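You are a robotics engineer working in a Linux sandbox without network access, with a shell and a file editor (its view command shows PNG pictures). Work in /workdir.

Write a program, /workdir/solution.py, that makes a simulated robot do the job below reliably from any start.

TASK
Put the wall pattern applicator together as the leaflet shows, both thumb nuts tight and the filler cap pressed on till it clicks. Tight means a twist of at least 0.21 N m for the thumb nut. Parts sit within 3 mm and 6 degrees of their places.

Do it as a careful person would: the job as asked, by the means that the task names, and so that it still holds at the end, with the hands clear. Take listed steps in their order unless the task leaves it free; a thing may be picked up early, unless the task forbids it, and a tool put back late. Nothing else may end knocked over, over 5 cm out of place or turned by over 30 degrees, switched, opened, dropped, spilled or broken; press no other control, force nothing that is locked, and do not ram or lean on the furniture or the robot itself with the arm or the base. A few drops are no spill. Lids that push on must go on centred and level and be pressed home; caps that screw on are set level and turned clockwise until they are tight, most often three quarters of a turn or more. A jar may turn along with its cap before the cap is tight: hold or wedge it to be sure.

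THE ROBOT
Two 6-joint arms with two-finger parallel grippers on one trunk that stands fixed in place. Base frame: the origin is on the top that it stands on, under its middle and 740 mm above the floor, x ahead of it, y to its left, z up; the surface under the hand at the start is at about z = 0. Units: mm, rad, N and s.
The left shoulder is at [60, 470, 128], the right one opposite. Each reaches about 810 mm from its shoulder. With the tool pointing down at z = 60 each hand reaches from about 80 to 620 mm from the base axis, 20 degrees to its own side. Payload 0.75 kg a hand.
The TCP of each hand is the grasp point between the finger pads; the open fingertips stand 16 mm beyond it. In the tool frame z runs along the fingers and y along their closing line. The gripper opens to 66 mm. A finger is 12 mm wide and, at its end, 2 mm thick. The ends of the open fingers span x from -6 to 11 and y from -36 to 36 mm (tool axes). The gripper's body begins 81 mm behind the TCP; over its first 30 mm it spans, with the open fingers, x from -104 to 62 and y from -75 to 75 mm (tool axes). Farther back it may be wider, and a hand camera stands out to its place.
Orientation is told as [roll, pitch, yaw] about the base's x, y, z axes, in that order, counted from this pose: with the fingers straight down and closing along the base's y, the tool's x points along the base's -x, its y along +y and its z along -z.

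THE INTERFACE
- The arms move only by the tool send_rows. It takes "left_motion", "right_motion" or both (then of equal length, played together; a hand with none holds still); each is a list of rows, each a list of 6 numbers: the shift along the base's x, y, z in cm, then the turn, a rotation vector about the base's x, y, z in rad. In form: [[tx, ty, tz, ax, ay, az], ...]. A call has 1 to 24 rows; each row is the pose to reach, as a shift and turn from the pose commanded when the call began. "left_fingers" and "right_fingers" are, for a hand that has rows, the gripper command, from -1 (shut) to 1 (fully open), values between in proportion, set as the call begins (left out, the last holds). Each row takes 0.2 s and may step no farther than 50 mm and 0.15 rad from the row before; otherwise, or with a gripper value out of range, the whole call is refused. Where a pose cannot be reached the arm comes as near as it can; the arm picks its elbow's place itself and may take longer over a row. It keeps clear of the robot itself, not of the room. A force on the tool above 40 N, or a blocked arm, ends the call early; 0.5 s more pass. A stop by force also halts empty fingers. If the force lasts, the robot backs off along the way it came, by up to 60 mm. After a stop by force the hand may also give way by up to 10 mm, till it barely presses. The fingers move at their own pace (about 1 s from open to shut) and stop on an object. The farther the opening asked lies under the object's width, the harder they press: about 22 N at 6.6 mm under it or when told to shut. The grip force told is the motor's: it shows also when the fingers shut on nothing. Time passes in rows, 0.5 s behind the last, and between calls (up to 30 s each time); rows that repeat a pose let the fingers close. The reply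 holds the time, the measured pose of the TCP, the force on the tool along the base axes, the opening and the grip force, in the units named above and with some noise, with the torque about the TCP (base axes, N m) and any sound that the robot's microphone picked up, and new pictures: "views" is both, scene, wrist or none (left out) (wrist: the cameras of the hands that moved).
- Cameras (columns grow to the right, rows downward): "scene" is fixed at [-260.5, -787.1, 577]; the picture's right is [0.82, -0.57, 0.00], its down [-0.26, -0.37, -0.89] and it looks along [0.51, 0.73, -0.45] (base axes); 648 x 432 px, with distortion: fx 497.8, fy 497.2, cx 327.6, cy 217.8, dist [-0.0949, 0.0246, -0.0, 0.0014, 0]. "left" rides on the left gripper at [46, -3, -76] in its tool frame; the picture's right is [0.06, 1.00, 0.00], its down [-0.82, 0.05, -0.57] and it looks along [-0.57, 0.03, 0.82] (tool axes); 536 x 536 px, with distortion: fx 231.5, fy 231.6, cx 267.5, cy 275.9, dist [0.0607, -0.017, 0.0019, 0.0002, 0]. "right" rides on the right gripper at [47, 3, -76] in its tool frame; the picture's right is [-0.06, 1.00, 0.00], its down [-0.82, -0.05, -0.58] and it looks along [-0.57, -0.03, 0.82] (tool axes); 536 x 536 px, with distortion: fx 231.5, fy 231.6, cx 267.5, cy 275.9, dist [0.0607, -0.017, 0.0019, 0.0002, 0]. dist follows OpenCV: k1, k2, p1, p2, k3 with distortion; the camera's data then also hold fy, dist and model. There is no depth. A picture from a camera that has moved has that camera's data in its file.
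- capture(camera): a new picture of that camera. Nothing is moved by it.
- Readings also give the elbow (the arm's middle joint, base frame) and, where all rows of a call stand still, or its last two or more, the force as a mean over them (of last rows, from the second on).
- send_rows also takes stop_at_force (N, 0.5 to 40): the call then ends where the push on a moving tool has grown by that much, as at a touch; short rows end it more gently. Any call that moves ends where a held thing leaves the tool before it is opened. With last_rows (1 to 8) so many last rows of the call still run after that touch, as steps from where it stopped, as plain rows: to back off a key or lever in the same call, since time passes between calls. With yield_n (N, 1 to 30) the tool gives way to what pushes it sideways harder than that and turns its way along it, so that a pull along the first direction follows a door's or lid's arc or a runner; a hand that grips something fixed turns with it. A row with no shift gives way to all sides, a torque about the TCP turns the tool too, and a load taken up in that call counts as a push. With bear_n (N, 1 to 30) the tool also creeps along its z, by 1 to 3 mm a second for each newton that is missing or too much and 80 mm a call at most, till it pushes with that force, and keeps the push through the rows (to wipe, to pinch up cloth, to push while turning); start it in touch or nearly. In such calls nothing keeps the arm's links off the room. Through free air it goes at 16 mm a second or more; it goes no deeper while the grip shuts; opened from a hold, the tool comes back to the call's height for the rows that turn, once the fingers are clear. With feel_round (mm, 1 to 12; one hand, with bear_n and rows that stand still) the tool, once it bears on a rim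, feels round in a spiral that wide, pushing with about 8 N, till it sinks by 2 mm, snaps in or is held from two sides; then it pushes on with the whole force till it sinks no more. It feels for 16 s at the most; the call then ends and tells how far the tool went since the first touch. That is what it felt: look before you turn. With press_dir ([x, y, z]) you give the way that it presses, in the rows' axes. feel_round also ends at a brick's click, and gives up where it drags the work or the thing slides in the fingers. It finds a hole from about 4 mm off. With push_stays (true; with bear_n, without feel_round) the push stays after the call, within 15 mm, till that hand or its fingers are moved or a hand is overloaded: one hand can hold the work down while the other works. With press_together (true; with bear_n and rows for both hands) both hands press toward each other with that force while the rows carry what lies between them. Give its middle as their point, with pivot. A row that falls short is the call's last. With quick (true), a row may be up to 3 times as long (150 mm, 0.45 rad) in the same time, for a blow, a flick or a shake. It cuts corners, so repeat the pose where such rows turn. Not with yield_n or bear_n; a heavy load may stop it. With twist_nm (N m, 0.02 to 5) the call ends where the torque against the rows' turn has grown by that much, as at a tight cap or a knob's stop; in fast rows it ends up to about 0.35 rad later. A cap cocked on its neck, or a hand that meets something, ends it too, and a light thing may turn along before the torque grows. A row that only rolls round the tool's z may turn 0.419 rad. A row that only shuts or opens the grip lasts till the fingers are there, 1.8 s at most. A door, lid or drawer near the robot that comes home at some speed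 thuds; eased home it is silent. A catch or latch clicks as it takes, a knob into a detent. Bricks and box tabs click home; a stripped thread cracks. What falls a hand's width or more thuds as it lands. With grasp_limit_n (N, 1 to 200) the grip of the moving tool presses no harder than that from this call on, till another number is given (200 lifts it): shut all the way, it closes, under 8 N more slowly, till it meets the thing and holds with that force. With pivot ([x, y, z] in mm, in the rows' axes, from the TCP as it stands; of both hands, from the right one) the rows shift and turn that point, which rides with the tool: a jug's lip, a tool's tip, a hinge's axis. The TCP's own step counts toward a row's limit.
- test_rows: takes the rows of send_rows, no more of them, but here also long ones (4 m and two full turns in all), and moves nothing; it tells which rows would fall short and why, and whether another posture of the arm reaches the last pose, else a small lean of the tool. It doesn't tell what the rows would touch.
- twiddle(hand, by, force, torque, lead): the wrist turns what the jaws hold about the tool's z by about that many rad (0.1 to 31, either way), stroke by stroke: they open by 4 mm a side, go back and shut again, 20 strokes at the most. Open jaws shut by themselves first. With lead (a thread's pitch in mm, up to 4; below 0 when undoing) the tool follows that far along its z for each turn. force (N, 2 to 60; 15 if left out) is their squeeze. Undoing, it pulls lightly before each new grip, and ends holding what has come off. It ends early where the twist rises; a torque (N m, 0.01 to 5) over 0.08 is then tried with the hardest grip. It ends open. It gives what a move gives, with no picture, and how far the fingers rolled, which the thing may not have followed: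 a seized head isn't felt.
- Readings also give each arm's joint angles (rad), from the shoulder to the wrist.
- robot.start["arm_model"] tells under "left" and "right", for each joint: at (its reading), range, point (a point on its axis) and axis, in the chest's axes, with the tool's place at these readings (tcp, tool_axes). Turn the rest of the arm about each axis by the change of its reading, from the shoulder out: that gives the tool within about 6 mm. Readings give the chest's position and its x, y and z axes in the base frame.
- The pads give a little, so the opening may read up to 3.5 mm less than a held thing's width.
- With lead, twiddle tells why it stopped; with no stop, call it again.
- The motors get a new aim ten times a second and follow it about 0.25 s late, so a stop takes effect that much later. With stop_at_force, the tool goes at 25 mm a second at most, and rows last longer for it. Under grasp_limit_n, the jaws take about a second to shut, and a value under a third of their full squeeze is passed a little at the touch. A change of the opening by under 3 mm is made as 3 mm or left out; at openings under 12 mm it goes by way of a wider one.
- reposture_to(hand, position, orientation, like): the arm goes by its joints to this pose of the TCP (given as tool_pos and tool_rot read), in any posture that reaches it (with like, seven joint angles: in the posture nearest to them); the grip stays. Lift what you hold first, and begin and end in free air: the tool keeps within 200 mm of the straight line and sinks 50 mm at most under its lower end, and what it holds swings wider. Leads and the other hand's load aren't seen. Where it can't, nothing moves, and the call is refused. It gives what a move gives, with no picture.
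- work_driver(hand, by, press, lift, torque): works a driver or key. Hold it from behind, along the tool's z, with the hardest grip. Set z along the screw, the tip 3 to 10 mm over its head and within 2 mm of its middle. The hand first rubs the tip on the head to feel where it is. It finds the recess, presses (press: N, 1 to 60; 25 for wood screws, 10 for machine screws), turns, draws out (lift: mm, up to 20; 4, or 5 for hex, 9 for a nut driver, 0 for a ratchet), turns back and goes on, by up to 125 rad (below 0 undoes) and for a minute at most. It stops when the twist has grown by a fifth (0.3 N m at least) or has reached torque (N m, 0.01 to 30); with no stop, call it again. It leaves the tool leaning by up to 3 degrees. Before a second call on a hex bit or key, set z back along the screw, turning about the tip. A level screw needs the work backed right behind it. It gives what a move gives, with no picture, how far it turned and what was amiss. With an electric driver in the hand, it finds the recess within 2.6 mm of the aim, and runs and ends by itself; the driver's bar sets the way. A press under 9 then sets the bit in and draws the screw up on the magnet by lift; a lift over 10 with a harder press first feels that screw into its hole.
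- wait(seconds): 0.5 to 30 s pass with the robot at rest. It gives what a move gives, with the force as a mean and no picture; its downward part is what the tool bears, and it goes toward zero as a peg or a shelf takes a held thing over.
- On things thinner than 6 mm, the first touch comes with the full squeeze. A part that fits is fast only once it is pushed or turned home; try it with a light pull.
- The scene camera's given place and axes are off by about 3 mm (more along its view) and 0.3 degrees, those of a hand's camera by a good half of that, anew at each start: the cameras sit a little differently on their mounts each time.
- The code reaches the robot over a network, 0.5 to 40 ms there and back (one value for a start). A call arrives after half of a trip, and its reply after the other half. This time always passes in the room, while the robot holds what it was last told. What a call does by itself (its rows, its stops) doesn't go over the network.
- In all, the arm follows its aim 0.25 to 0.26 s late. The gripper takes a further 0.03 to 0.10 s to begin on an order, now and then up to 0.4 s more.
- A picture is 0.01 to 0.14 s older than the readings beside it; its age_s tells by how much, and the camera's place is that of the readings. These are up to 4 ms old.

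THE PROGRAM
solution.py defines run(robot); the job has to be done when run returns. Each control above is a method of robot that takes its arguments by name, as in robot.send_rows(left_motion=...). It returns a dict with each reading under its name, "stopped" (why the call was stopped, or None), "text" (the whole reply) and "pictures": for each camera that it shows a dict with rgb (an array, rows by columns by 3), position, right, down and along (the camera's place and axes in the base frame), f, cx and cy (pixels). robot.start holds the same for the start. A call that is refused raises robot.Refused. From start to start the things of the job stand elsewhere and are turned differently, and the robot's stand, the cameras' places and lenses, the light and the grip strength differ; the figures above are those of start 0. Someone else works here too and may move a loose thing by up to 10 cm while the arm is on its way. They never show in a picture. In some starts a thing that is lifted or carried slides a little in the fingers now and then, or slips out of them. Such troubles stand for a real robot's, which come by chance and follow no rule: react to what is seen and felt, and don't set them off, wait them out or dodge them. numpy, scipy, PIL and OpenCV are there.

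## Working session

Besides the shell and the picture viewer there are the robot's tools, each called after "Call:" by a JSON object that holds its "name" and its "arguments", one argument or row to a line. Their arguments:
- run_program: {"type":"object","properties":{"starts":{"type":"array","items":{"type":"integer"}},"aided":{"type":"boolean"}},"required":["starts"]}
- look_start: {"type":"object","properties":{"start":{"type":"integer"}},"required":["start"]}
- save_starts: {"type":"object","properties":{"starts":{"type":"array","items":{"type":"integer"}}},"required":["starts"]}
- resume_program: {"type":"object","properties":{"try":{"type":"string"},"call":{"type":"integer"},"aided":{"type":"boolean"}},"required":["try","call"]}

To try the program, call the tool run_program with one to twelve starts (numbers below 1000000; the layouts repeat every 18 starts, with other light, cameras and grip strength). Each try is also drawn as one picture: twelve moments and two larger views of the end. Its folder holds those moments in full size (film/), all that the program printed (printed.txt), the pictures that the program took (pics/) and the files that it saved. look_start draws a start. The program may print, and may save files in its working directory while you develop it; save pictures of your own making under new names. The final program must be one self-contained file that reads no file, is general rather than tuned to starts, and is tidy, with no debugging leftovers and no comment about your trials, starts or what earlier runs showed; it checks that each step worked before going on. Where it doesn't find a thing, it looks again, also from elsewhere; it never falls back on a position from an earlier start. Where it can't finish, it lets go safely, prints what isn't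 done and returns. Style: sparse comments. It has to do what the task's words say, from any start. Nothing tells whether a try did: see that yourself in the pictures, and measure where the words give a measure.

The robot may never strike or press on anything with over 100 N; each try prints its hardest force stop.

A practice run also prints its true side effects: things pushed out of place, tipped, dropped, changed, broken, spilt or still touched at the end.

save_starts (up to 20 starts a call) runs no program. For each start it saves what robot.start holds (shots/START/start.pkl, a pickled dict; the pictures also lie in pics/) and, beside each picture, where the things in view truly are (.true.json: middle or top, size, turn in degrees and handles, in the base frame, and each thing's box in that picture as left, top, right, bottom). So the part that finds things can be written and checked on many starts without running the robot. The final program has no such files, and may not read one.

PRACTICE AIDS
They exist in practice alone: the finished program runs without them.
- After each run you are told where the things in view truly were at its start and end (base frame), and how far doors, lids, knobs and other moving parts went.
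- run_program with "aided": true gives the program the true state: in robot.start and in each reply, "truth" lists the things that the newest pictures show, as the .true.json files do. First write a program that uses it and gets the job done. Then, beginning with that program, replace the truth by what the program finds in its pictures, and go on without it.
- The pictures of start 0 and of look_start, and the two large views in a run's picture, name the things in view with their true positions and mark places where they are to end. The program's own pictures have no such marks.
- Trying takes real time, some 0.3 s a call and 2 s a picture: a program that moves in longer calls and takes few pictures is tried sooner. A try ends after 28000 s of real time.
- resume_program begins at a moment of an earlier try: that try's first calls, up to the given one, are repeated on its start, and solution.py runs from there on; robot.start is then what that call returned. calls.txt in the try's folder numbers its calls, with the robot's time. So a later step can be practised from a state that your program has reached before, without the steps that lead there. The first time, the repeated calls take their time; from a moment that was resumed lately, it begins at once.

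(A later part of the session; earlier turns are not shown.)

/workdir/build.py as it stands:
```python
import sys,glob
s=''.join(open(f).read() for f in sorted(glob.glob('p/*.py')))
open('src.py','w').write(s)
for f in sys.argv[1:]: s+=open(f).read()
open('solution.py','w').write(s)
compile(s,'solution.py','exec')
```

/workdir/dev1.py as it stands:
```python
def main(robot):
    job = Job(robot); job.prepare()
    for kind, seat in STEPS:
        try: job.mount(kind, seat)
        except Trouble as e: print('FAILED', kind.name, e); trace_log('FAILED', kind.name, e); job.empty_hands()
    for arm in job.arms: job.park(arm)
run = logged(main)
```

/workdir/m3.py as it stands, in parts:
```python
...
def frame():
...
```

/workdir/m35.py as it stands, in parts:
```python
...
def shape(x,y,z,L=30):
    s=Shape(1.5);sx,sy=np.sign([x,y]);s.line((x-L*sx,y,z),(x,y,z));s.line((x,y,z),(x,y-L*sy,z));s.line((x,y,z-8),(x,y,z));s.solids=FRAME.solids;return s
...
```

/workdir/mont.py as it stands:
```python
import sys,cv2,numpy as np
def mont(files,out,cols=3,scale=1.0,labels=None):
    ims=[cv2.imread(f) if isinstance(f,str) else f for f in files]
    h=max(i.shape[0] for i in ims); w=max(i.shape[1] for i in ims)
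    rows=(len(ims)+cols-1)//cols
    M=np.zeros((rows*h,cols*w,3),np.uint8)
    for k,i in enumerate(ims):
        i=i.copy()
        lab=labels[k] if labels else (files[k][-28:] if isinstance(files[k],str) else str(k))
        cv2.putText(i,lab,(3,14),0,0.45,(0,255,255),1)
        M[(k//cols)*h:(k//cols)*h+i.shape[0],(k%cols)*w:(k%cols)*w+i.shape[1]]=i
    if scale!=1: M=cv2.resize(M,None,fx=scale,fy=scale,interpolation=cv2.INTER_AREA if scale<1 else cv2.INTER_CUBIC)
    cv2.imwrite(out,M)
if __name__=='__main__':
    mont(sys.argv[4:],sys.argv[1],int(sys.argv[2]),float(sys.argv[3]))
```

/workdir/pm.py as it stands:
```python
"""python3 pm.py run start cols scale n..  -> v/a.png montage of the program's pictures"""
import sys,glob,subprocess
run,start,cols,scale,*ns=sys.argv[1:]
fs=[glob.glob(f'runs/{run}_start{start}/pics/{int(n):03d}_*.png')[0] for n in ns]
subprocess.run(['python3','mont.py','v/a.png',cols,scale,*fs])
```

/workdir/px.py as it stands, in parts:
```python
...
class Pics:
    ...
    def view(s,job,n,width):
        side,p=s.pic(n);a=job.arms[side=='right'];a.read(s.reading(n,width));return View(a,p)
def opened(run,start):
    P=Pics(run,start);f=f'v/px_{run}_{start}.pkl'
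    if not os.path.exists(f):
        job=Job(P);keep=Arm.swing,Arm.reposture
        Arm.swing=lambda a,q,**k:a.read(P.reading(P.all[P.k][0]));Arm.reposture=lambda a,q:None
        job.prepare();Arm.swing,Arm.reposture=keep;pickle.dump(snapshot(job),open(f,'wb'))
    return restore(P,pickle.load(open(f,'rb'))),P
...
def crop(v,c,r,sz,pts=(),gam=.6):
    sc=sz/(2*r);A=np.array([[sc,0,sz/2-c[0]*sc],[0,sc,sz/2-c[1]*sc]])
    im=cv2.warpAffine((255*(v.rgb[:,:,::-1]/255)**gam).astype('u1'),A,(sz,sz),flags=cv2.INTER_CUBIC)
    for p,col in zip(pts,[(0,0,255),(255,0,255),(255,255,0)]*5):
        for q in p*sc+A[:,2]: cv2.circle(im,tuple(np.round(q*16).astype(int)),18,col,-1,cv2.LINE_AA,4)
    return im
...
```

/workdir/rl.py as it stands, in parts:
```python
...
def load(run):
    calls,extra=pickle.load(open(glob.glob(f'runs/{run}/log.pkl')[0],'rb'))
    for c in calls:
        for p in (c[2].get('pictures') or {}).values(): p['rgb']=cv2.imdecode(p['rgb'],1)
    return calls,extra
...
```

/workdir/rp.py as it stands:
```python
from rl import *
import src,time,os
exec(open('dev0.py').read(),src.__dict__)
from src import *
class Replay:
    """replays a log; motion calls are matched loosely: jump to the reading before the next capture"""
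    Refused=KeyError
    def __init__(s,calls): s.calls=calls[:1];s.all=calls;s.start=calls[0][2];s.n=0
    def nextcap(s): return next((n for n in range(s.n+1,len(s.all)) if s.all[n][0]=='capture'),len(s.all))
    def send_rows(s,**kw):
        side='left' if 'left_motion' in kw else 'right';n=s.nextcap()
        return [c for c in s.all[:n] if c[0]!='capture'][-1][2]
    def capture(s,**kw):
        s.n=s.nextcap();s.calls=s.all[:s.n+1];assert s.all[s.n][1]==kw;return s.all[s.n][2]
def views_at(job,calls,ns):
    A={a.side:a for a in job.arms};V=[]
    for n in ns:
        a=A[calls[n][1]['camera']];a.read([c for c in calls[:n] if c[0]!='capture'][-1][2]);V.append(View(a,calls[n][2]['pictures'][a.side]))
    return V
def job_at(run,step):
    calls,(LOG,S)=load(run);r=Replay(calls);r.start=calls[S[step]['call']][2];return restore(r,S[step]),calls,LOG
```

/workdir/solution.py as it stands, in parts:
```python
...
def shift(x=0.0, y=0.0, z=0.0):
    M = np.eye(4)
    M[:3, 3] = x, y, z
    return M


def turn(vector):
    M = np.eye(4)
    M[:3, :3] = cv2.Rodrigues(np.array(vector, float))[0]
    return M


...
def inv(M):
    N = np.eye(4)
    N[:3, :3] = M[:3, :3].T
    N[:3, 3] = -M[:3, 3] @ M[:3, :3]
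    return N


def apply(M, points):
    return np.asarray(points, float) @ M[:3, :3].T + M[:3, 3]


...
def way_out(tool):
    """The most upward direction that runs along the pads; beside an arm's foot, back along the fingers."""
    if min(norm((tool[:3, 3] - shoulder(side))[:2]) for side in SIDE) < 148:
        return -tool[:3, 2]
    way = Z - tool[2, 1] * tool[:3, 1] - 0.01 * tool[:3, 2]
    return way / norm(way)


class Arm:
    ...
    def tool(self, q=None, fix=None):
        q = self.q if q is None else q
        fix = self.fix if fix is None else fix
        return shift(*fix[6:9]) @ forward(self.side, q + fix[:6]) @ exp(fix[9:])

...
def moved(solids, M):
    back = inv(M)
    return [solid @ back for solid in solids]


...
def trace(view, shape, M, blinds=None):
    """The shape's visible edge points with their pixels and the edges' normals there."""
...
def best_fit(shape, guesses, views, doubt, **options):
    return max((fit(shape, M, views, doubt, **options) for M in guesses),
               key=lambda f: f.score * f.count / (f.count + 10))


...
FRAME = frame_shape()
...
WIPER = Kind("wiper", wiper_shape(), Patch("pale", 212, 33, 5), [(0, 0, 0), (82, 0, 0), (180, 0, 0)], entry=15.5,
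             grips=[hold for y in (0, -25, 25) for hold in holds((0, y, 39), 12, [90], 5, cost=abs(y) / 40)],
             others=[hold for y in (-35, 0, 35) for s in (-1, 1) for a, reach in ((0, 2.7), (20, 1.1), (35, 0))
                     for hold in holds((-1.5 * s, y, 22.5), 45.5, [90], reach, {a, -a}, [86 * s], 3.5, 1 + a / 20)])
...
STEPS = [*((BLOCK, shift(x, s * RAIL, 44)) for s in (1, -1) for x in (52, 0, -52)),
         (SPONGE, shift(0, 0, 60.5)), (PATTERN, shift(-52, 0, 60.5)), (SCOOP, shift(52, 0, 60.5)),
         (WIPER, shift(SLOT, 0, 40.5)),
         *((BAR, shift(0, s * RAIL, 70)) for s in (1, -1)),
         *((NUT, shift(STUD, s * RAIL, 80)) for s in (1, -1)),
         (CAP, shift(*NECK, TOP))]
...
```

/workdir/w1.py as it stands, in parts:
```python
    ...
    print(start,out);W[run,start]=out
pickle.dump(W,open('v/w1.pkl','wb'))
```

```bash
cd /workdir && cat > w2.py <<'EOF'
from px import *
W=pickle.load(open('v/w1.pkl','rb'))
seat=[s for k,s in STEPS if k is WIPER][0]
ims=[];S={}
for (run,start),L in W.items():
    job,P=opened(run,start)
    for n,side,y,z,tilt in (L[:2] if start==2001 else L[:1]):
        v=P.view(job,n,11.3);arm=v.arm
        g=shift(z=WIPER.entry+14)@job.frame@seat
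        # centre between the fingers
        T=inv(v.tool)@g;ty=v.tool[:3,1]
        s=np.sign(g[:3,0]@ty);R=turn(np.cross(g[:3,0]*s,ty));c=apply(g,(0,y,39));g=shift(*c)@R@shift(*-c)@g
        g=shift(*-(apply(g,(0,0,39))-v.tool[:3,3])@ty*ty)@g
        across,up=ty,way_out(v.tool);pads=shift(*apply(v.tool,(2,0,11)));pads[:3,:3]=np.c_[np.cross(across,up),across,up]
        opt=dict(blinds=moved(FRAME.solids,job.frame),axes=pads)
        row=[]
        for dy in range(-12,13,3):
            f=best_fit(WIPER.shape,[g@shift(0,dy,dz) for dz in(-2,2)],[v],[1.5,.2,1.5,.006,.03,.006],**opt)
            row.append((f,dy))
        f=max(row,key=lambda r:r[0].score)[0]
        print(start,n,y,tilt,' '.join(f'{(inv(g)@r.pose)[1,3]:5.1f}:{r.score:.2f}' for r,_ in row),f.count)
        S[run,start,n]=(g,f.pose)
        pts=trace(v,WIPER.shape,f.pose,opt['blinds'])[1]
        im=crop(v,(268,200),200,400,[pts]);cv2.putText(im,f'{start} {n}',(5,20),0,.6,(0,255,255),2);ims.append(im)
pickle.dump(S,open('v/w2.pkl','wb'))
while len(ims)%5: ims.append(ims[0]*0)
cv2.imwrite('v/a.png',np.vstack([np.hstack(ims[i:i+5]) for i in range(0,len(ims),5)]))
EOF
python3 build.py dev0.py dev1.py >/dev/null; cp final_v2.py solution.py; python3 w2.py 2>&1 | tail -22
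```

```text
1002 494 2 -39 -12.1:0.76  -9.1:0.88  -6.1:0.72  -3.2:0.75  -0.2:0.78   2.1:0.76   5.9:0.61   9.5:0.61  11.4:0.48 34
1003 578 22 20 -12.7:0.76  -8.7:0.74  -6.1:0.73  -2.7:0.78   0.6:0.84   2.3:0.73   5.1:0.74   7.8:0.69  12.8:0.50 74
1005 514 3 -39 -11.9:0.68  -9.1:0.69  -2.9:0.67  -2.3:0.63   0.8:0.65   4.5:0.66   4.7:0.64   8.9:0.56  11.8:0.56 35
1006 484 -26 19 -11.8:0.68  -8.1:0.75  -7.4:0.77  -1.9:0.96  -1.0:0.91   3.1:0.84   5.9:0.81   8.8:0.79  11.8:0.73 71
1007 439 1 -9 -10.6:0.81  -8.1:0.87  -4.8:0.86  -2.6:0.95  -0.7:0.86   3.4:0.68   8.2:0.49   9.9:0.36  12.2:0.39 57
1008 527 2 -29 -10.7:0.49  -8.0:0.65  -5.4:0.78  -2.8:0.74   0.9:0.68   1.8:0.66   4.7:0.61   7.3:0.56  11.6:0.52 37
1009 493 20 -10 -11.1:0.56  -8.3:0.60  -4.3:0.79  -2.1:0.84  -1.1:0.87   1.9:0.78   6.5:0.64   8.7:0.59  11.1:0.53 79
1011 536 21 -9  -9.5:0.77  -7.1:0.77  -4.6:0.82  -2.1:0.78   0.3:0.81   3.4:0.74   5.4:0.67   8.3:0.59  12.1:0.58 87
1014 503 24 -9 -10.7:0.66  -8.5:0.69  -5.6:0.74  -2.1:0.74  -0.1:0.76   1.9:0.79   6.6:0.78   8.9:0.70  12.3:0.60 85
2000 494 1 -20 -12.5:0.57  -9.5:0.61  -6.6:0.59  -3.1:0.70   0.3:0.63   3.0:0.64   4.9:0.65   8.2:0.70  10.6:0.68 47
2001 548 22 -10 -12.3:0.46  -9.7:0.45  -5.4:0.44  -2.6:0.45   1.1:0.42   5.2:0.40   5.8:0.49   7.9:0.40  11.7:0.37 80
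2001 615 -29 20 -11.1:0.75 -10.5:0.67  -4.2:0.89  -2.3:0.93  -1.3:0.88   3.5:0.86   6.5:0.81   8.8:0.71  12.5:0.65 74
2002 409 2 -30 -11.7:0.84  -8.0:0.74  -5.3:0.76  -2.8:0.70  -0.2:0.70   3.2:0.74   5.4:0.76   8.1:0.73  10.3:0.72 37
2003 486 2 -29 -12.2:0.79  -9.2:0.77  -5.0:0.83  -2.0:0.88   0.0:0.85   2.5:0.90   5.0:0.78   6.9:0.75   9.8:0.67 42
2004 506 23 -9 -10.5:0.51  -6.0:0.55  -3.6:0.57  -1.1:0.62   1.4:0.62   3.7:0.64   6.5:0.58   9.8:0.56  11.7:0.55 80
2005 431 -26 10 -11.4:0.71  -9.4:0.77  -5.4:0.86  -3.2:0.96  -0.7:1.00   2.5:0.94   5.2:0.90   9.0:0.78  11.8:0.72 67
2006 564 25 -9 -10.5:0.71  -6.4:0.60  -5.3:0.68  -2.6:0.69   0.5:0.62   3.3:0.73   6.9:0.54   9.3:0.49  12.2:0.54 85
2007 449 24 20 -11.7:0.77  -9.1:0.79  -5.9:0.80  -1.8:0.88  -0.4:0.90   2.1:0.86   6.4:0.72   8.1:0.76  11.7:0.65 71
2008 492 0 -29 -12.6:0.87  -9.1:0.80  -6.1:0.83  -0.2:0.80  -0.1:0.80   1.3:0.78   4.3:0.72   7.2:0.68   9.6:0.63 38
2009 521 1 -40 -11.3:0.77  -8.4:0.74  -5.3:0.79  -2.3:0.76  -0.0:0.80   4.6:0.57   7.3:0.61  10.1:0.60  12.8:0.57 40
```

View /workdir/v/a.png

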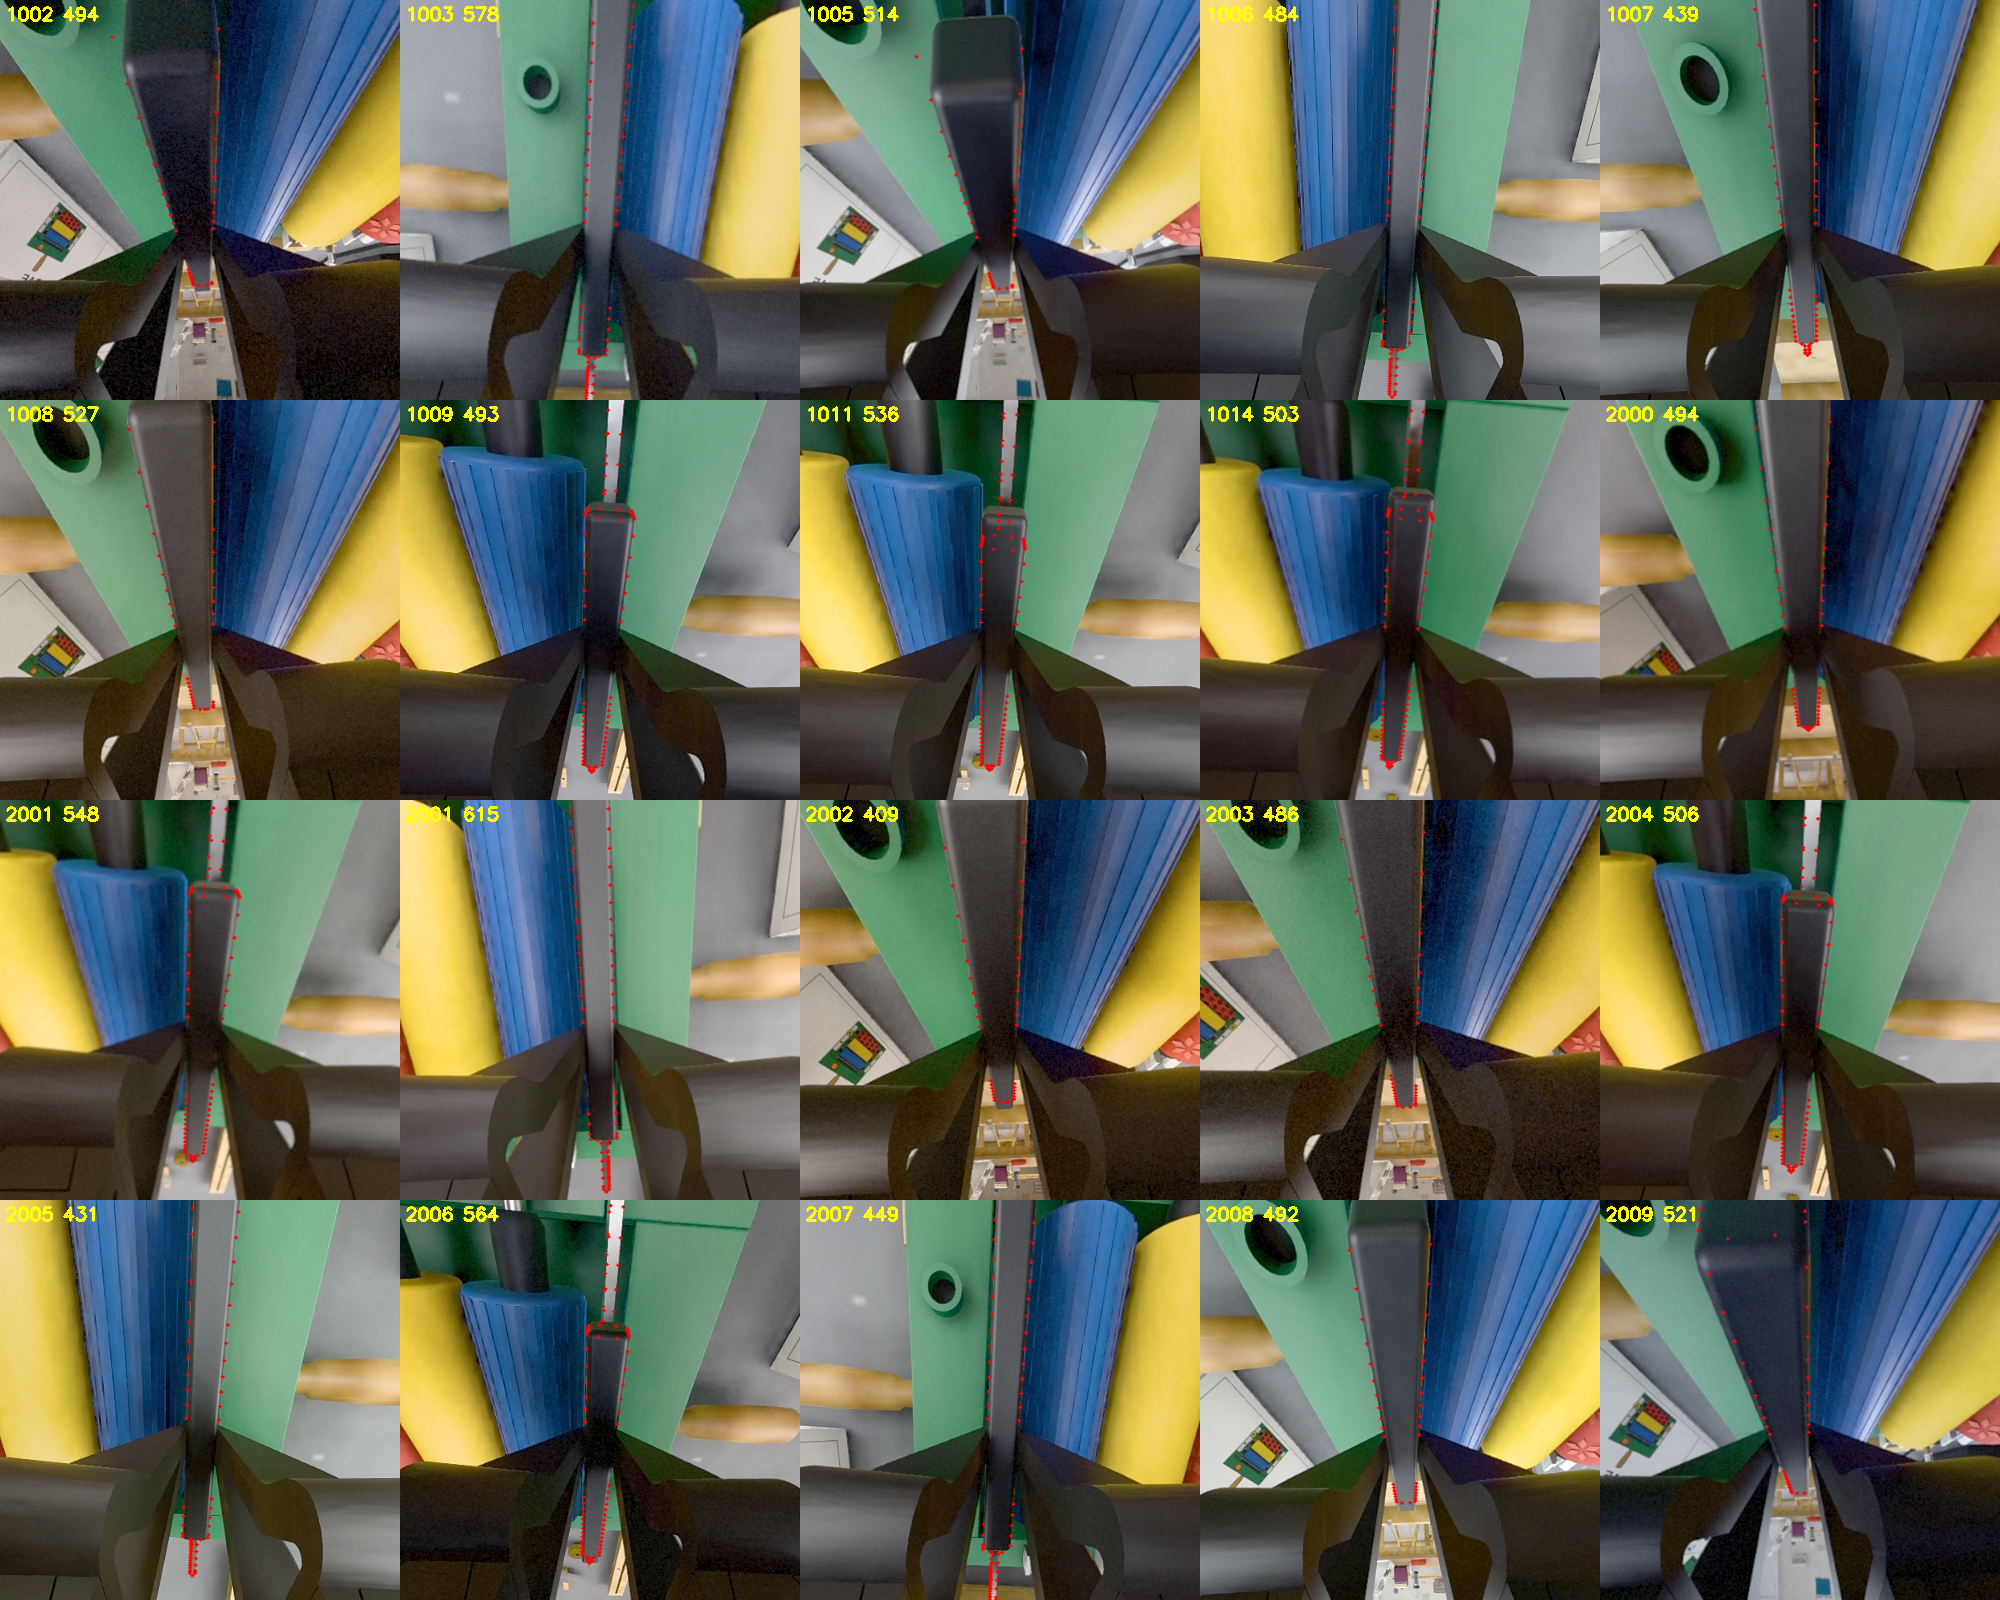

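```bash
cd /workdir && sed -n '505,521p' runs/040_start2004/calls.txt | cut -c1-260; echo; sed -n '612,640p' runs/040_start2001/calls.txt | cut -c1-200; ls runs/040_start2004 runs/040_start2004/film; cat runs/040_start2004/printed.txt | head -20; cat runs/040_start2001/printed.txt
```

```text
505 921.0 s capture
506 923.7 s send_rows
507 925.2 s send_rows
508 925.3 s capture
509 928.0 s send_rows
510 928.0 s capture
511 931.0 s send_rows
512 931.0 s capture
513 933.1 s send_rows
514 933.1 s capture
515 935.3 s send_rows
516 935.3 s capture
517 937.2 s send_rows
518 937.3 s capture
519 939.4 s send_rows
520 939.4 s capture
521 941.4 s send_rows

612 1138.8 s send_rows
613 1141.3 s send_rows
614 1142.8 s send_rows
615 1144.1 s send_rows
616 1145.4 s send_rows
617 1146.7 s send_rows
618 1148.0 s send_rows
619 1149.3 s send_rows
620 1150.6 s send_rows
621 1151.3 s send_rows
622 1152.4 s send_rows
623 1153.9 s send_rows
624 1153.9 s capture
625 1158.9 s send_rows
626 1163.0 s send_rows
627 1163.0 s capture
628 1164.5 s send_rows
629 1164.5 s capture
630 1166.4 s send_rows
631 1167.7 s send_rows
632 1169.0 s send_rows
633 1171.5 s send_rows
634 1174.0 s send_rows
635 1175.7 s send_rows
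636 1177.0 s send_rows
637 1178.2 s send_rows
638 1179.7 s send_rows
639 1183.7 s send_rows
640 1183.7 s capture
runs/040_start2004:
calls.txt
film
film.png
pics
printed.txt
solution.py

runs/040_start2004/film:
00_0s.png
01_53s.png
02_98s.png
03_206s.png
04_318s.png
05_492s.png
06_676s.png
07_933s.png
08_1154s.png
09_1421s.png
10_1688s.png
11_2035s.png
Trying the wiper again: it is not at its place
Trying the wiper again: it is not where it was
Trying the wiper again: it is not where it was
Trying the wiper again: it is not where it was
Trying the wiper again: it is not where it was
Trying the wiper again: it is not where it was
Trying the wiper again: it is not where it was
Trying the wiper again: it is not where it was
Trying the wiper again: it is not where it was
Trying the wiper again: it is not where it was
Trying the wiper again: it is not where it was
Stopped: it is not where it was. Not done: wiper, keeper bar, keeper bar, thumb nut, thumb nut, filler cap
Trying the bearing block again: it is not where it was
Trying the wiper again: it does not sit right in the fingers
Trying the wiper again: it is not where it was
```

```bash
cd /workdir && cat p/7_job.py
```

```text
# ---------------------------------------------------------------- the job

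STEPS = [*((BLOCK, shift(x, s * RAIL, 44)) for s in (1, -1) for x in (52, 0, -52)),
         (SPONGE, shift(0, 0, 60.5)), (PATTERN, shift(-52, 0, 60.5)), (SCOOP, shift(52, 0, 60.5)),
         (WIPER, shift(SLOT, 0, 40.5)),
         *((BAR, shift(0, s * RAIL, 70)) for s in (1, -1)),
         *((NUT, shift(STUD, s * RAIL, 80)) for s in (1, -1)),
         (CAP, shift(*NECK, TOP))]
SURVEY = [(-15, 260, 0), (35, 200, 0), (85, 240, 0), (88, 410, 0), (60, 400, 0), (52, 480, 25), (30, 480, 25),
          (25, 400, 0), (5, 440, 25)]
FRAME_VIEWS = [(330, 10, 0, 0), (250, 15, -18, -50), (240, 0, 10, -100), (260, 35, 0, -20),
               (250, 15, 18, 50), (240, 0, -10, 100), (240, 20, 0, 150)]
SEARCH_VIEWS = [(320, 0, 0, 0), (280, 10, -15, -70), (280, 10, 15, 70),
                (270, 20, 0, 20), (250, 0, -20, -120), (250, 0, 20, 120)]
Move = namedtuple("Move", "cost arm hold end")


def rest_pose(arm):
    return around_shoulder(arm, -25, 210, 300)


class Job:
    def __init__(self, robot):
        self.arms = [Arm(robot, side) for side in SIDE]
        self.parts = [Part(kind) for kind, _ in STEPS] + [Part(STAND)]
        self.frame, self.clutter, self.goal = None, [], (None, None)
        self.decoys = {}  # for each tint, where other things have it
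        self.letdowns = []  # where a kind of part seemed to be and was not
        self.snags = []  # the arms' goals when something went wrong
        self.daring = 0  # by how many mm the hand may now come closer to other things

    def known(self, *but):
        return [part for part in self.parts if part.known and part not in but]

    def holder(self, part):
        """The thing that the part may stand in."""
        return self.parts[-1] if part.kind is WIPER else None

    def work(self, *but):
        parts = [(part.shape, part.pose) for part in self.known(*but)]
        return [(FRAME, self.frame), (SURROUNDINGS, self.frame), *parts]

    def things(self, *but):
        return ROBOT + self.work(*but) + [(shape, np.eye(4)) for shape in self.clutter]

    def blinds(self, *but):
        """The solids that may hide something: the frame and the known parts, but for those named."""
        things = [(part.shape, part.pose) for part in self.known(*but)] + [(FRAME, self.frame)] * (FRAME not in but)
        return [solid for shape, M in things for solid in moved(shape.solids, M)]

    # ---- getting to know the place

    def survey(self, arm):
        views = []
        for azimuth, radius, tilt in SURVEY:
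            arm.swing(arm.solve(around_shoulder(arm, azimuth, radius, 300, tilt)), opening=66)
            views.append(arm.look())
        arm.swing(arm.solve(rest_pose(arm)))
        return views

    def prepare(self):
        for arm in self.arms:
            for radius in 350, 420, 280:
                if arm.q[2] < 0.9:
                    arm.reposture(arm.solve(around_shoulder(arm, arm.q[0] / DEG, radius, 280)))
            arm.swing(arm.solve(rest_pose(arm)), opening=66)
        survey, closer = [], []
        for arm in self.arms:
            survey += self.survey(arm)
            find_mount(arm, survey[-len(SURVEY):])
        for view in survey:
            view.update()
        rough = frame_outline(survey)
        if rough is None:
            raise Trouble("the frame is not to be seen")
        guesses = [rough @ turn(k * math.pi / 2 * Z) @ shift(-26) for k in range(4)]
        for arm in self.arms:
            for distance, tilt, lean, spin in FRAME_VIEWS:
                q = viewpoint(arm, rough[:3, 3] + TOP * Z, distance, tilt, lean, spin)
                if q is not None:
                    arm.swing(q)
                    closer.append(arm.look())
                    seen = sight_frame(closer[-1], guesses, len(arm.sightings) < 3)
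                    if seen is not None:
                        self.frame = calibrate(self.arms, seen if self.frame is None else self.frame)
                        guesses = [self.frame]
            arm.swing(arm.solve(rest_pose(arm)))
            arm.parked = True
            if len(arm.sightings) < 3:
                raise Trouble("the frame is not recognised")
        for view in survey:
            view.update()
            if view.shows(apply(self.frame, FRAME.points)).mean() > 0.5:
                sight_frame(view, guesses, False)
        self.frame = calibrate(self.arms, self.frame)
        for view in survey + closer:
            view.update()
        self.take_stock(Overview(survey + closer))

    def take_stock(self, overview):
        for kind in SPONGE, PATTERN, SCOOP, STAND, WIPER, BAR, CAP, NUT, BLOCK:
            parts = [part for part in self.parts if part.kind is kind]
            self.assign(parts, self.proposals(parts, overview, kind.lifts), 0.62)
        self.clutter = overview.clutter(self.things())
        elsewhere = ~overview.covered(self.work(), 0, 3)
        self.decoys = {tint: overview.cells[(overview.layer(tint, 14) > 0.4) & elsewhere] for tint in TINTS}

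    def proposals(self, parts, overview, lifts, berths=()):
        """Poses, each with its merit, in which the overview may show these parts of one kind."""
        kind, stand = parts[0].kind, self.holder(parts[0])
        blinds = self.blinds(*(part for part in self.parts if not part.seated))
        found = candidates(kind, len(parts), overview, lifts, self.things(), blinds)
        if kind is STAND:
            full = candidates(FULL_STAND, 1, overview, lifts, self.things(), blinds)
            found += [(merit + 0.25, pose) for merit, pose in full]
        if stand and stand.known and (parts[0].last is None or apart(parts[0].last, stand.pose)[0] < 150):
            berths = [*berths, stand.pose @ shift(z=5.5) @ kind.rests[0]]
            blinds += moved(stand.shape.solids, stand.pose)
        berthed = [recognise(kind, [M], overview.views, blinds) for M in berths]
        return found + [(score + 0.15, pose) for score, pose in berthed]

    def assign(self, missing, found, least):
        """Gives the missing parts the likeliest poses that no known part explains."""
        for merit, pose in sorted(found, key=lambda pair: -pair[0]):
            if missing and merit > least:
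                part = missing[0]
                if not any(map(Part(part.kind, pose).meets, self.known(self.holder(part)))):
                    part.pose, part.known, missing = pose, True, missing[1:]
                    part.last = pose if part.last is None else part.last
                    trace_log("found", part.kind.name, merit, part.middle, pose[2, :3], truth_near(part.middle))
                    for shape in self.clutter:
                        shape.cloud = shape.cloud[norm(shape.cloud - part.middle, axis=1) > part.shape.radius + 12]

    def spot(self, part, overview, least):
        """Picks out a lost part, in a pose in which it could lie and where nothing like it was before."""
        kind, work, found = part.kind, self.work(self.holder(part)), []
        seats = [self.frame @ seat for other, seat in STEPS
                 if other is kind and part.last is not None and apart(self.frame @ seat, part.last)[0] < 100]
        for merit, pose in self.proposals([part], overview, {*kind.lifts, 10, 24, 45, 60, 80}, seats):
            trial = Part(kind, pose)
            borne = trial.could_rest(work) or any(apart(seat, pose)[0] < 8 for seat in seats)
            decoy = norm(self.decoys[kind.patch.tint] - trial.middle[:2], axis=1).min(initial=np.inf) < 8
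            letdowns = sum(other is kind and apart(M, pose)[0] < 20 for other, M in self.letdowns)
            found.append((merit - 0.35 * (not borne) - 0.2 * decoy - 0.1 * letdowns, pose))
        self.assign([part], found, least)

    def seek(self, part):
        """Looks for a part round where it last was, then all over the table."""
        views = []
        if part.last is not None:
            point = part.last[:3, 3] * [1, 1, 0]
            arm = min(self.arms, key=lambda arm: norm(point - shoulder(arm.side)))
            for angles in np.roll(SEARCH_VIEWS, 3 * (len(self.snags) // 2), 0):
                q = viewpoint(arm, point, *angles)
                if len(views) < 3 and q is not None and room(arm.tool(q), 66, self.things()) > 20:
                    with suppress(Trouble):
                        self.travel(arm, arm.tool(q), opening=66)
                        views.append(arm.look())
            if views:
                self.spot(part, Overview(views, point[:2], (240, 240)), 0.68)
        if not part.known:
            for arm in self.arms:
                self.park(arm)
            views += [view for arm in self.arms for view in self.survey(arm)]
            self.spot(part, Overview(views), 0.55 - 0.03 * self.daring)
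        if not part.known:
            raise Trouble("it is nowhere to be seen")

    # ---- moving about

    def aloft(self, arm, tool, height):
        """Poses within reach above this one, with hand and load at that height; the nearest first."""
        points = [*finger_corners(arm.width), PALM_CORNERS]
        if arm.load:
            points.append(apply(arm.held, arm.load.shape.cloud))
        M = shift(z=max(0, height - apply(tool, np.concatenate(points))[:, 2].min())) @ tool
        azimuth = heading(arm, tool[:3, 3])
        shifts = [shift(*turn((azimuth + a * DEG) * Z)[:3, 0] * back) for back in (10, 20, 35, 60, 90, 130)
                  for a in (180, 0, 120, -120)]
        return itertools.islice((S @ M for S in (np.eye(4), *shifts) if arm.reaches(S @ M, 0.05)), 8)

    def gap(self, arm, tool, things):
        """How far the hand and its load stay from the things, up to 15 mm."""
        least = min(15, room(tool, arm.width, things))
        if arm.load:
            points = apply(tool @ arm.held, arm.load.shape.cloud[::5])
            least = min(least, *(clearance(shape.solids, apply(inv(M), points))
                                 for shape, M in things if shape is not GUARD))
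        return least

    def route(self, arm, goal):
        """Joint vectors that lead straight to a near goal, or else up, across and down to it."""
        things = self.things(arm.load) + [(OTHER_HAND, other.tool()) for other in self.arms if other is not arm]
        start, dice = arm.tool(), np.random.default_rng(len(self.snags))

        def clear(path, *ends):
            least = min(self.gap(arm, M, things) for M in ends)
            return all(self.gap(arm, arm.tool(q), things) > min(least, 0.7 * least) - 0.5 - self.daring for q in path)

        def straight(a, b):
            try:
                path = arm.straight(a, b)
            except Trouble:
                return None
            return path if clear(arm.straight(a, b, 12), a, b) else None

        distance, angle = apart(start, goal)
        if distance < 110 and angle < 0.6 and not arm.load and (direct := straight(start, goal)):
            return direct
        for height in 108, 150, 210, 280:
            rise = next((path for up in self.aloft(arm, start, height) if (path := straight(start, up))), None)
            over = next((over for over in self.aloft(arm, goal, height) if straight(over, goal)), None)
            if rise is None or over is None:
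                continue
            first, last = rise[-1], arm.solve(over, 0.07)
            vias = first + dice.random((40, 6)) * (last - first)
            vias[:, :3] += dice.normal([0, -0.2, 0.1], 0.2, (40, 3))
            vias = sorted((via for via in vias.clip(LOW, HIGH) if ordinary(arm.side, via)),
                          key=lambda via: norm(via - first) + norm(via - last))
            for via in None, *vias:
                across = arm.arc(first, last) if via is None else arm.arc(first, via)[:-2] + arm.arc(via, last)
                lowest = min(arm.tool(q)[2, 3] for q in across)
                if lowest > min(arm.tool(first)[2, 3], over[2, 3]) - 20 and clear(across, arm.tool(first), over):
                    return rise[:-2] + across[:-1] + arm.straight(over, goal)
        raise Trouble("there is no clear way")

    def park(self, arm):
        if not arm.parked:
            arm.follow(self.route(arm, rest_pose(arm)))
            arm.parked = True

    def travel(self, arm, goal, **options):
        for other in self.arms:
            if other is not arm and not other.load:
                self.park(other)
        path = self.route(arm, goal)
        arm.parked = False
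        arm.follow(path, **options)

    # ---- planning

    def effort(self, arm, tool):
        """The arm's strain at this pose, and more where something like it went wrong before."""
        cost = strain(arm, tool)
        near = [M for other, M in self.snags if other is arm and cost is not None and apart(tool, M)[0] < 40]
        return cost and cost + sum(1.0 * (apart(tool, M)[1] < 0.15) + 0.6 * (abs(tool[:3, 1] @ M[:3, 1]) > 0.95)
                                   for M in near)

    def moves(self, choice, ends):
        """Every way of either arm to use one of these holds at one of these poses, easiest first."""
        tools = [(hold, end, end @ hold.pose) for hold in choice for end in ends]
        found = [Move(cost + hold.cost, arm, hold, end) for hold, end, tool in tools if workable(tool)
                 for arm in self.arms if (cost := self.effort(arm, tool)) is not None]
        return sorted(found, key=lambda move: move.cost)

    def roomy(self, part, move, seated=False):
        tool, things = move.end @ move.hold.pose, self.things(part)
        if seated:
            return passable(shift(z=part.kind.loose) @ tool, move.hold.width + 3, things, 0, 0.5)
        return passable(tool, move.hold.width + 8, things, table_under(part, move.end), 1 - self.daring)

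    def takes(self, part):
        """The moves that could pick the part up; an arm that is already there keeps its way."""
        found = []
        for move in self.moves(part.kind.holds, [part.pose]):
            distance, angle = apart(move.arm.tool(), part.pose @ move.hold.pose)
            found.append(move._replace(cost=move.cost + min(0.5, distance / 1000 + angle)))
        return sorted(found, key=lambda move: move.cost)

    def straight_in(self, part, takes, puts, limit):
        """The easiest move that both picks the part up and seats it, or None."""
        take = {(move.arm, id(move.hold)): move for move in takes}
        pairs = [(take[put.arm, id(put.hold)], put) for put in puts if (put.arm, id(put.hold)) in take]
        blocked = set()
        for first, put in sorted(pairs, key=lambda pair: pair[0].cost + pair[1].cost):
            if first.cost + put.cost - put.hold.cost < limit and id(put.hold) not in blocked:
                if not self.roomy(part, first):
                    blocked.add(id(put.hold))
                elif self.roomy(part, put, True):
                    return put
        return None

    def some(self, part, moves, count, seated=False):
        return list(itertools.islice((move for move in moves if self.roomy(part, move, seated)), count))

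    def places(self, part, rest):
        """Places and turns for the part, lying so, on free table well within both arms' reach."""
        doubtful = [(kind.shape, M) for kind, M in self.letdowns]
        cloud = np.concatenate([apply(M, shape.cloud) for shape, M in self.things(part) + doubtful])
        taken, outline = KDTree(cloud[cloud[:, 2] < 120, :2]), apply(rest, part.shape.cloud[::3])
        grid, spots, found = itertools.product(range(80, 460, 20), range(-340, 341, 20)), [], []
        for spot in sorted(grid, key=lambda spot: math.dist(spot, (190, 0))):
            if len(spots) < 16 and math.hypot(*spot) > 145 and all(math.dist(spot, other) > 35 for other in spots):
                turned = (shift(*spot) @ turn(yaw * DEG * Z) for yaw in range(0, 360, 30))
                free = [M for M in turned if taken.query(apply(M, outline)[:, :2])[0].min() > 20]
                spots += [spot] * bool(free)
                found += free
        return found

    def relay(self, part, takes, puts):
        """The move to a free place from which the part is easier to seat, turning it upright on the way."""
        def usable(hold, M):
            tool = M @ hold.pose
            return workable(tool) and room(tool, hold.width + 8, [], table_under(part, M)) > 1

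        def landed(move):
            return min((landing @ twin for twin in part.kind.twins), key=lambda M: round((M @ move.hold.pose)[2, 2], 3))

        for rest, landing in part.kind.landings:
            level = rest[2, 2]
            if level < part.pose[2, 2] - 0.5:
                break
            firsts = self.some(part, (move for move in takes if usable(move.hold, landed(move))), 10)
            if not firsts:
                continue
            firsts = [move._replace(end=landed(move)) for move in firsts]
            seconds = [move._replace(end=rest) for move in self.some(part, puts, 6, True)] if level > 0.5 else [
                Move(hold.cost, arm, hold, rest) for hold in part.kind.holds if usable(hold, rest)
                and any(usable(hold, M) for other, M in part.kind.landings if other[2, 2] > level + 0.5)
                for arm in self.arms][:12]
            options = []
            for place in self.places(part, rest):
                both = [[move._replace(cost=move.cost + cost, end=place @ move.end) for move in moves
                         if (cost := self.effort(move.arm, place @ move.end @ move.hold.pose)) is not None]
                        for moves in (firsts, seconds)]
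                if all(both):
                    options.append([min(moves, key=lambda move: move.cost) for moves in both])
            for pair in sorted(options, key=lambda pair: pair[0].cost + pair[1].cost):
                if all(self.roomy(part, move) and room(move.end @ move.hold.pose, 66, ROBOT, -np.inf) > 25
                       for move in pair):
                    return pair[0]
        return None

    def meeting(self, part, takes, puts):
        """The moves of the two arms that pass the wiper from one to the other."""
        takes, puts, options = self.some(part, takes, 8), self.some(part, puts, None, True), []
        pairs = [(take.cost + put.cost - min(gap, 45) / 15, take, put) for take in takes for put in puts
                 if take.arm is not put.arm
                 and (gap := room(take.hold.pose, 66, [(OTHER_HAND, put.hold.pose)], -np.inf)) > 20]
        for x, y, yaw, roll in itertools.product((220, 300), (-100, 0, 100), range(0, 360, 20), (-45, 45)):
            pose, known = shift(x, y, 190) @ turn(yaw * DEG * Z) @ turn(roll * DEG * Y), {}
            for cost, *pair in pairs:
                for move in pair:
                    if id(move) not in known:
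                        known[id(move)] = self.effort(move.arm, pose @ move.hold.pose)
                costs = [known[id(move)] for move in pair]
                if None not in costs:
                    options.append((cost + sum(costs) + 2 * max(costs), pose, *pair))
        for _, pose, take, put in sorted(options, key=lambda option: option[0]):
            if all(room(pose @ move.hold.pose @ shift(z=-back), 66, self.things(part)) > 30
                   for move in (take, put) for back in (0, 90)):
                return take._replace(end=pose), put
        return None, None

    def plan(self, part, puts, relays):
        """The next move with the part, and the move that seats it if that can follow without setting it down."""
        takes = self.takes(part)
        easy = [move for move in takes if relays or move.cost - move.hold.cost < 3]
        move = put = self.straight_in(part, easy, puts, 5.5)
        if move is None and part.kind is not WIPER and relays < 5:
            move = self.relay(part, takes, puts)
        if move is None:
            move = put = self.straight_in(part, takes, puts, 12)
        if move is None and part.kind is WIPER:
            return self.meeting(part, takes, puts)
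        return move, put

    def overlook(self, part):
        """An arm and a pose of its tool from which to have a closer look at the part."""
        tools = [(arm, placed(outward(heading(arm, part.middle), tilt * DEG), part.middle + 15 * Z))
                 for arm in self.arms for tilt in (-30, 0, 25, 50)]
        tools = [(cost + 3 * (room(tool, 66, ROBOT, -np.inf) < 5), arm, tool) for arm, tool in tools
                 if (cost := self.effort(arm, tool)) is not None]
        if not tools:
            self.doubt(part)
            raise Trouble("it is out of reach")
        return min(tools, key=lambda option: option[0])[1:]
```

```bash
cd /workdir && cat > cm.py <<'EOF'
"""python3 cm.py run start pic0 pic1 -> calls between two pictures"""
import sys,glob
run,start,a,b=sys.argv[1:]
ps=sorted(int(f.split('/')[-1].split('_')[0]) for f in glob.glob(f'runs/{run}_start{start}/pics/*.png') if '/000_' not in f)
L=[l.split() for l in open(f'runs/{run}_start{start}/calls.txt') if l[0].isdigit()]
k=0;on=False;last=0;out=[]
for l in L:
    tag=''
    if l[3]=='capture': tag=f'[pic {ps[k]}]';on=on or ps[k]==int(a);end=ps[k]==int(b);k+=1
    else: end=False
    if on: out.append(f'{l[0]}:{float(l[1])-last:.1f}{tag}'+('' if l[3] in('capture','send_rows') else l[3]))
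    last=float(l[1])
    if end: break
print(' '.join(out))
EOF
python3 cm.py 040 2004 490 524; python3 cm.py 040 2001 599 639;  python3 cm.py 040 2000 494 505; python3 cm.py 036 1011 536 547; python3 - <<'EOF'
from px import *
for s in 2001,2004:
    job,P=opened('040',s);print(s,job.frame[:3,3],math.degrees(math.atan2(job.frame[1,0],job.frame[0,0])),apply(job.frame,(86,0,63)))
EOF
```

```text
443:0.0[pic 490] 444:1.5 445:0.0[pic 492] 446:1.2 447:1.3 448:1.3 449:2.6 450:2.7 451:1.1 452:1.1 453:1.0 454:2.1 455:1.5 456:4.6 457:4.9 458:0.0[pic 506] 459:3.0 460:2.5 461:2.5 462:2.6 463:2.5 464:2.5 465:1.8 466:1.3 467:1.3 468:1.3 469:0.8 470:0.9 471:1.7 472:0.0[pic 520] 473:1.8 474:0.1[pic 522] 475:2.1 476:0.1[pic 524]
548:0.0[pic 599] 549:1.5 550:0.0[pic 601] 551:1.4 552:1.3 553:1.3 554:2.5 555:2.5 556:2.7 557:1.1 558:1.1 559:1.1 560:2.1 561:1.5 562:5.4 563:5.4 564:0.0[pic 615] 565:1.5 566:2.5 567:2.5 568:2.5 569:2.5 570:2.5 571:2.5 572:1.5 573:1.3 574:6.1 575:1.3 576:1.3 577:1.3 578:1.3 579:1.3 580:3.2 581:0.7 582:0.9 583:1.5 584:0.0[pic 636] 585:0.4[pic 637] 586:1.9 587:0.0[pic 639]
446:0.0[pic 494] 447:3.0 448:2.5 449:2.5 450:1.5 451:1.4 452:1.3 453:1.3 454:0.7 455:0.9 456:1.6 457:0.0[pic 505]
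487:0.0[pic 536] 488:1.4 489:2.5 490:2.5 491:1.5 492:1.3 493:1.3 494:1.3 495:0.8 496:0.9 497:1.5 498:0.0[pic 547]
2001 [261.6   81.94   0.  ] 0.24849632429756988 [347.6   82.31  63.  ]
2004 [262.63  25.66   0.  ] -0.2081158678972824 [348.63  25.35  63.  ]
```

```bash
cd /workdir && ls runs/040_start2001/pics | grep png | tail -32 | tr '\n' ' '; python3 pm.py 040 2001 2 1.5 636 639; cp v/a.png v/b.png; python3 -c "
import cv2
im=cv2.imread('runs/040_start2001/film.png');print(im.shape)
cv2.imwrite('v/c.png',im[int(im.shape[0]*.55):])
"
```

```text
583_left.png 597_left.png 599_right.png 601_right.png 615_right.png 636_right.png 637_right.png 639_right.png 644_left.png 646_left.png 663_left.png 677_left.png 680_right.png 682_right.png 694_right.png 707_right.png 709_right.png 711_right.png 722_right.png 736_left.png 738_left.png 751_left.png 803_left.png 806_right.png 808_right.png 819_right.png 868_right.png 870_right.png 872_right.png 884_right.png 897_right.png 911_right.png (1000, 1280, 3)
```

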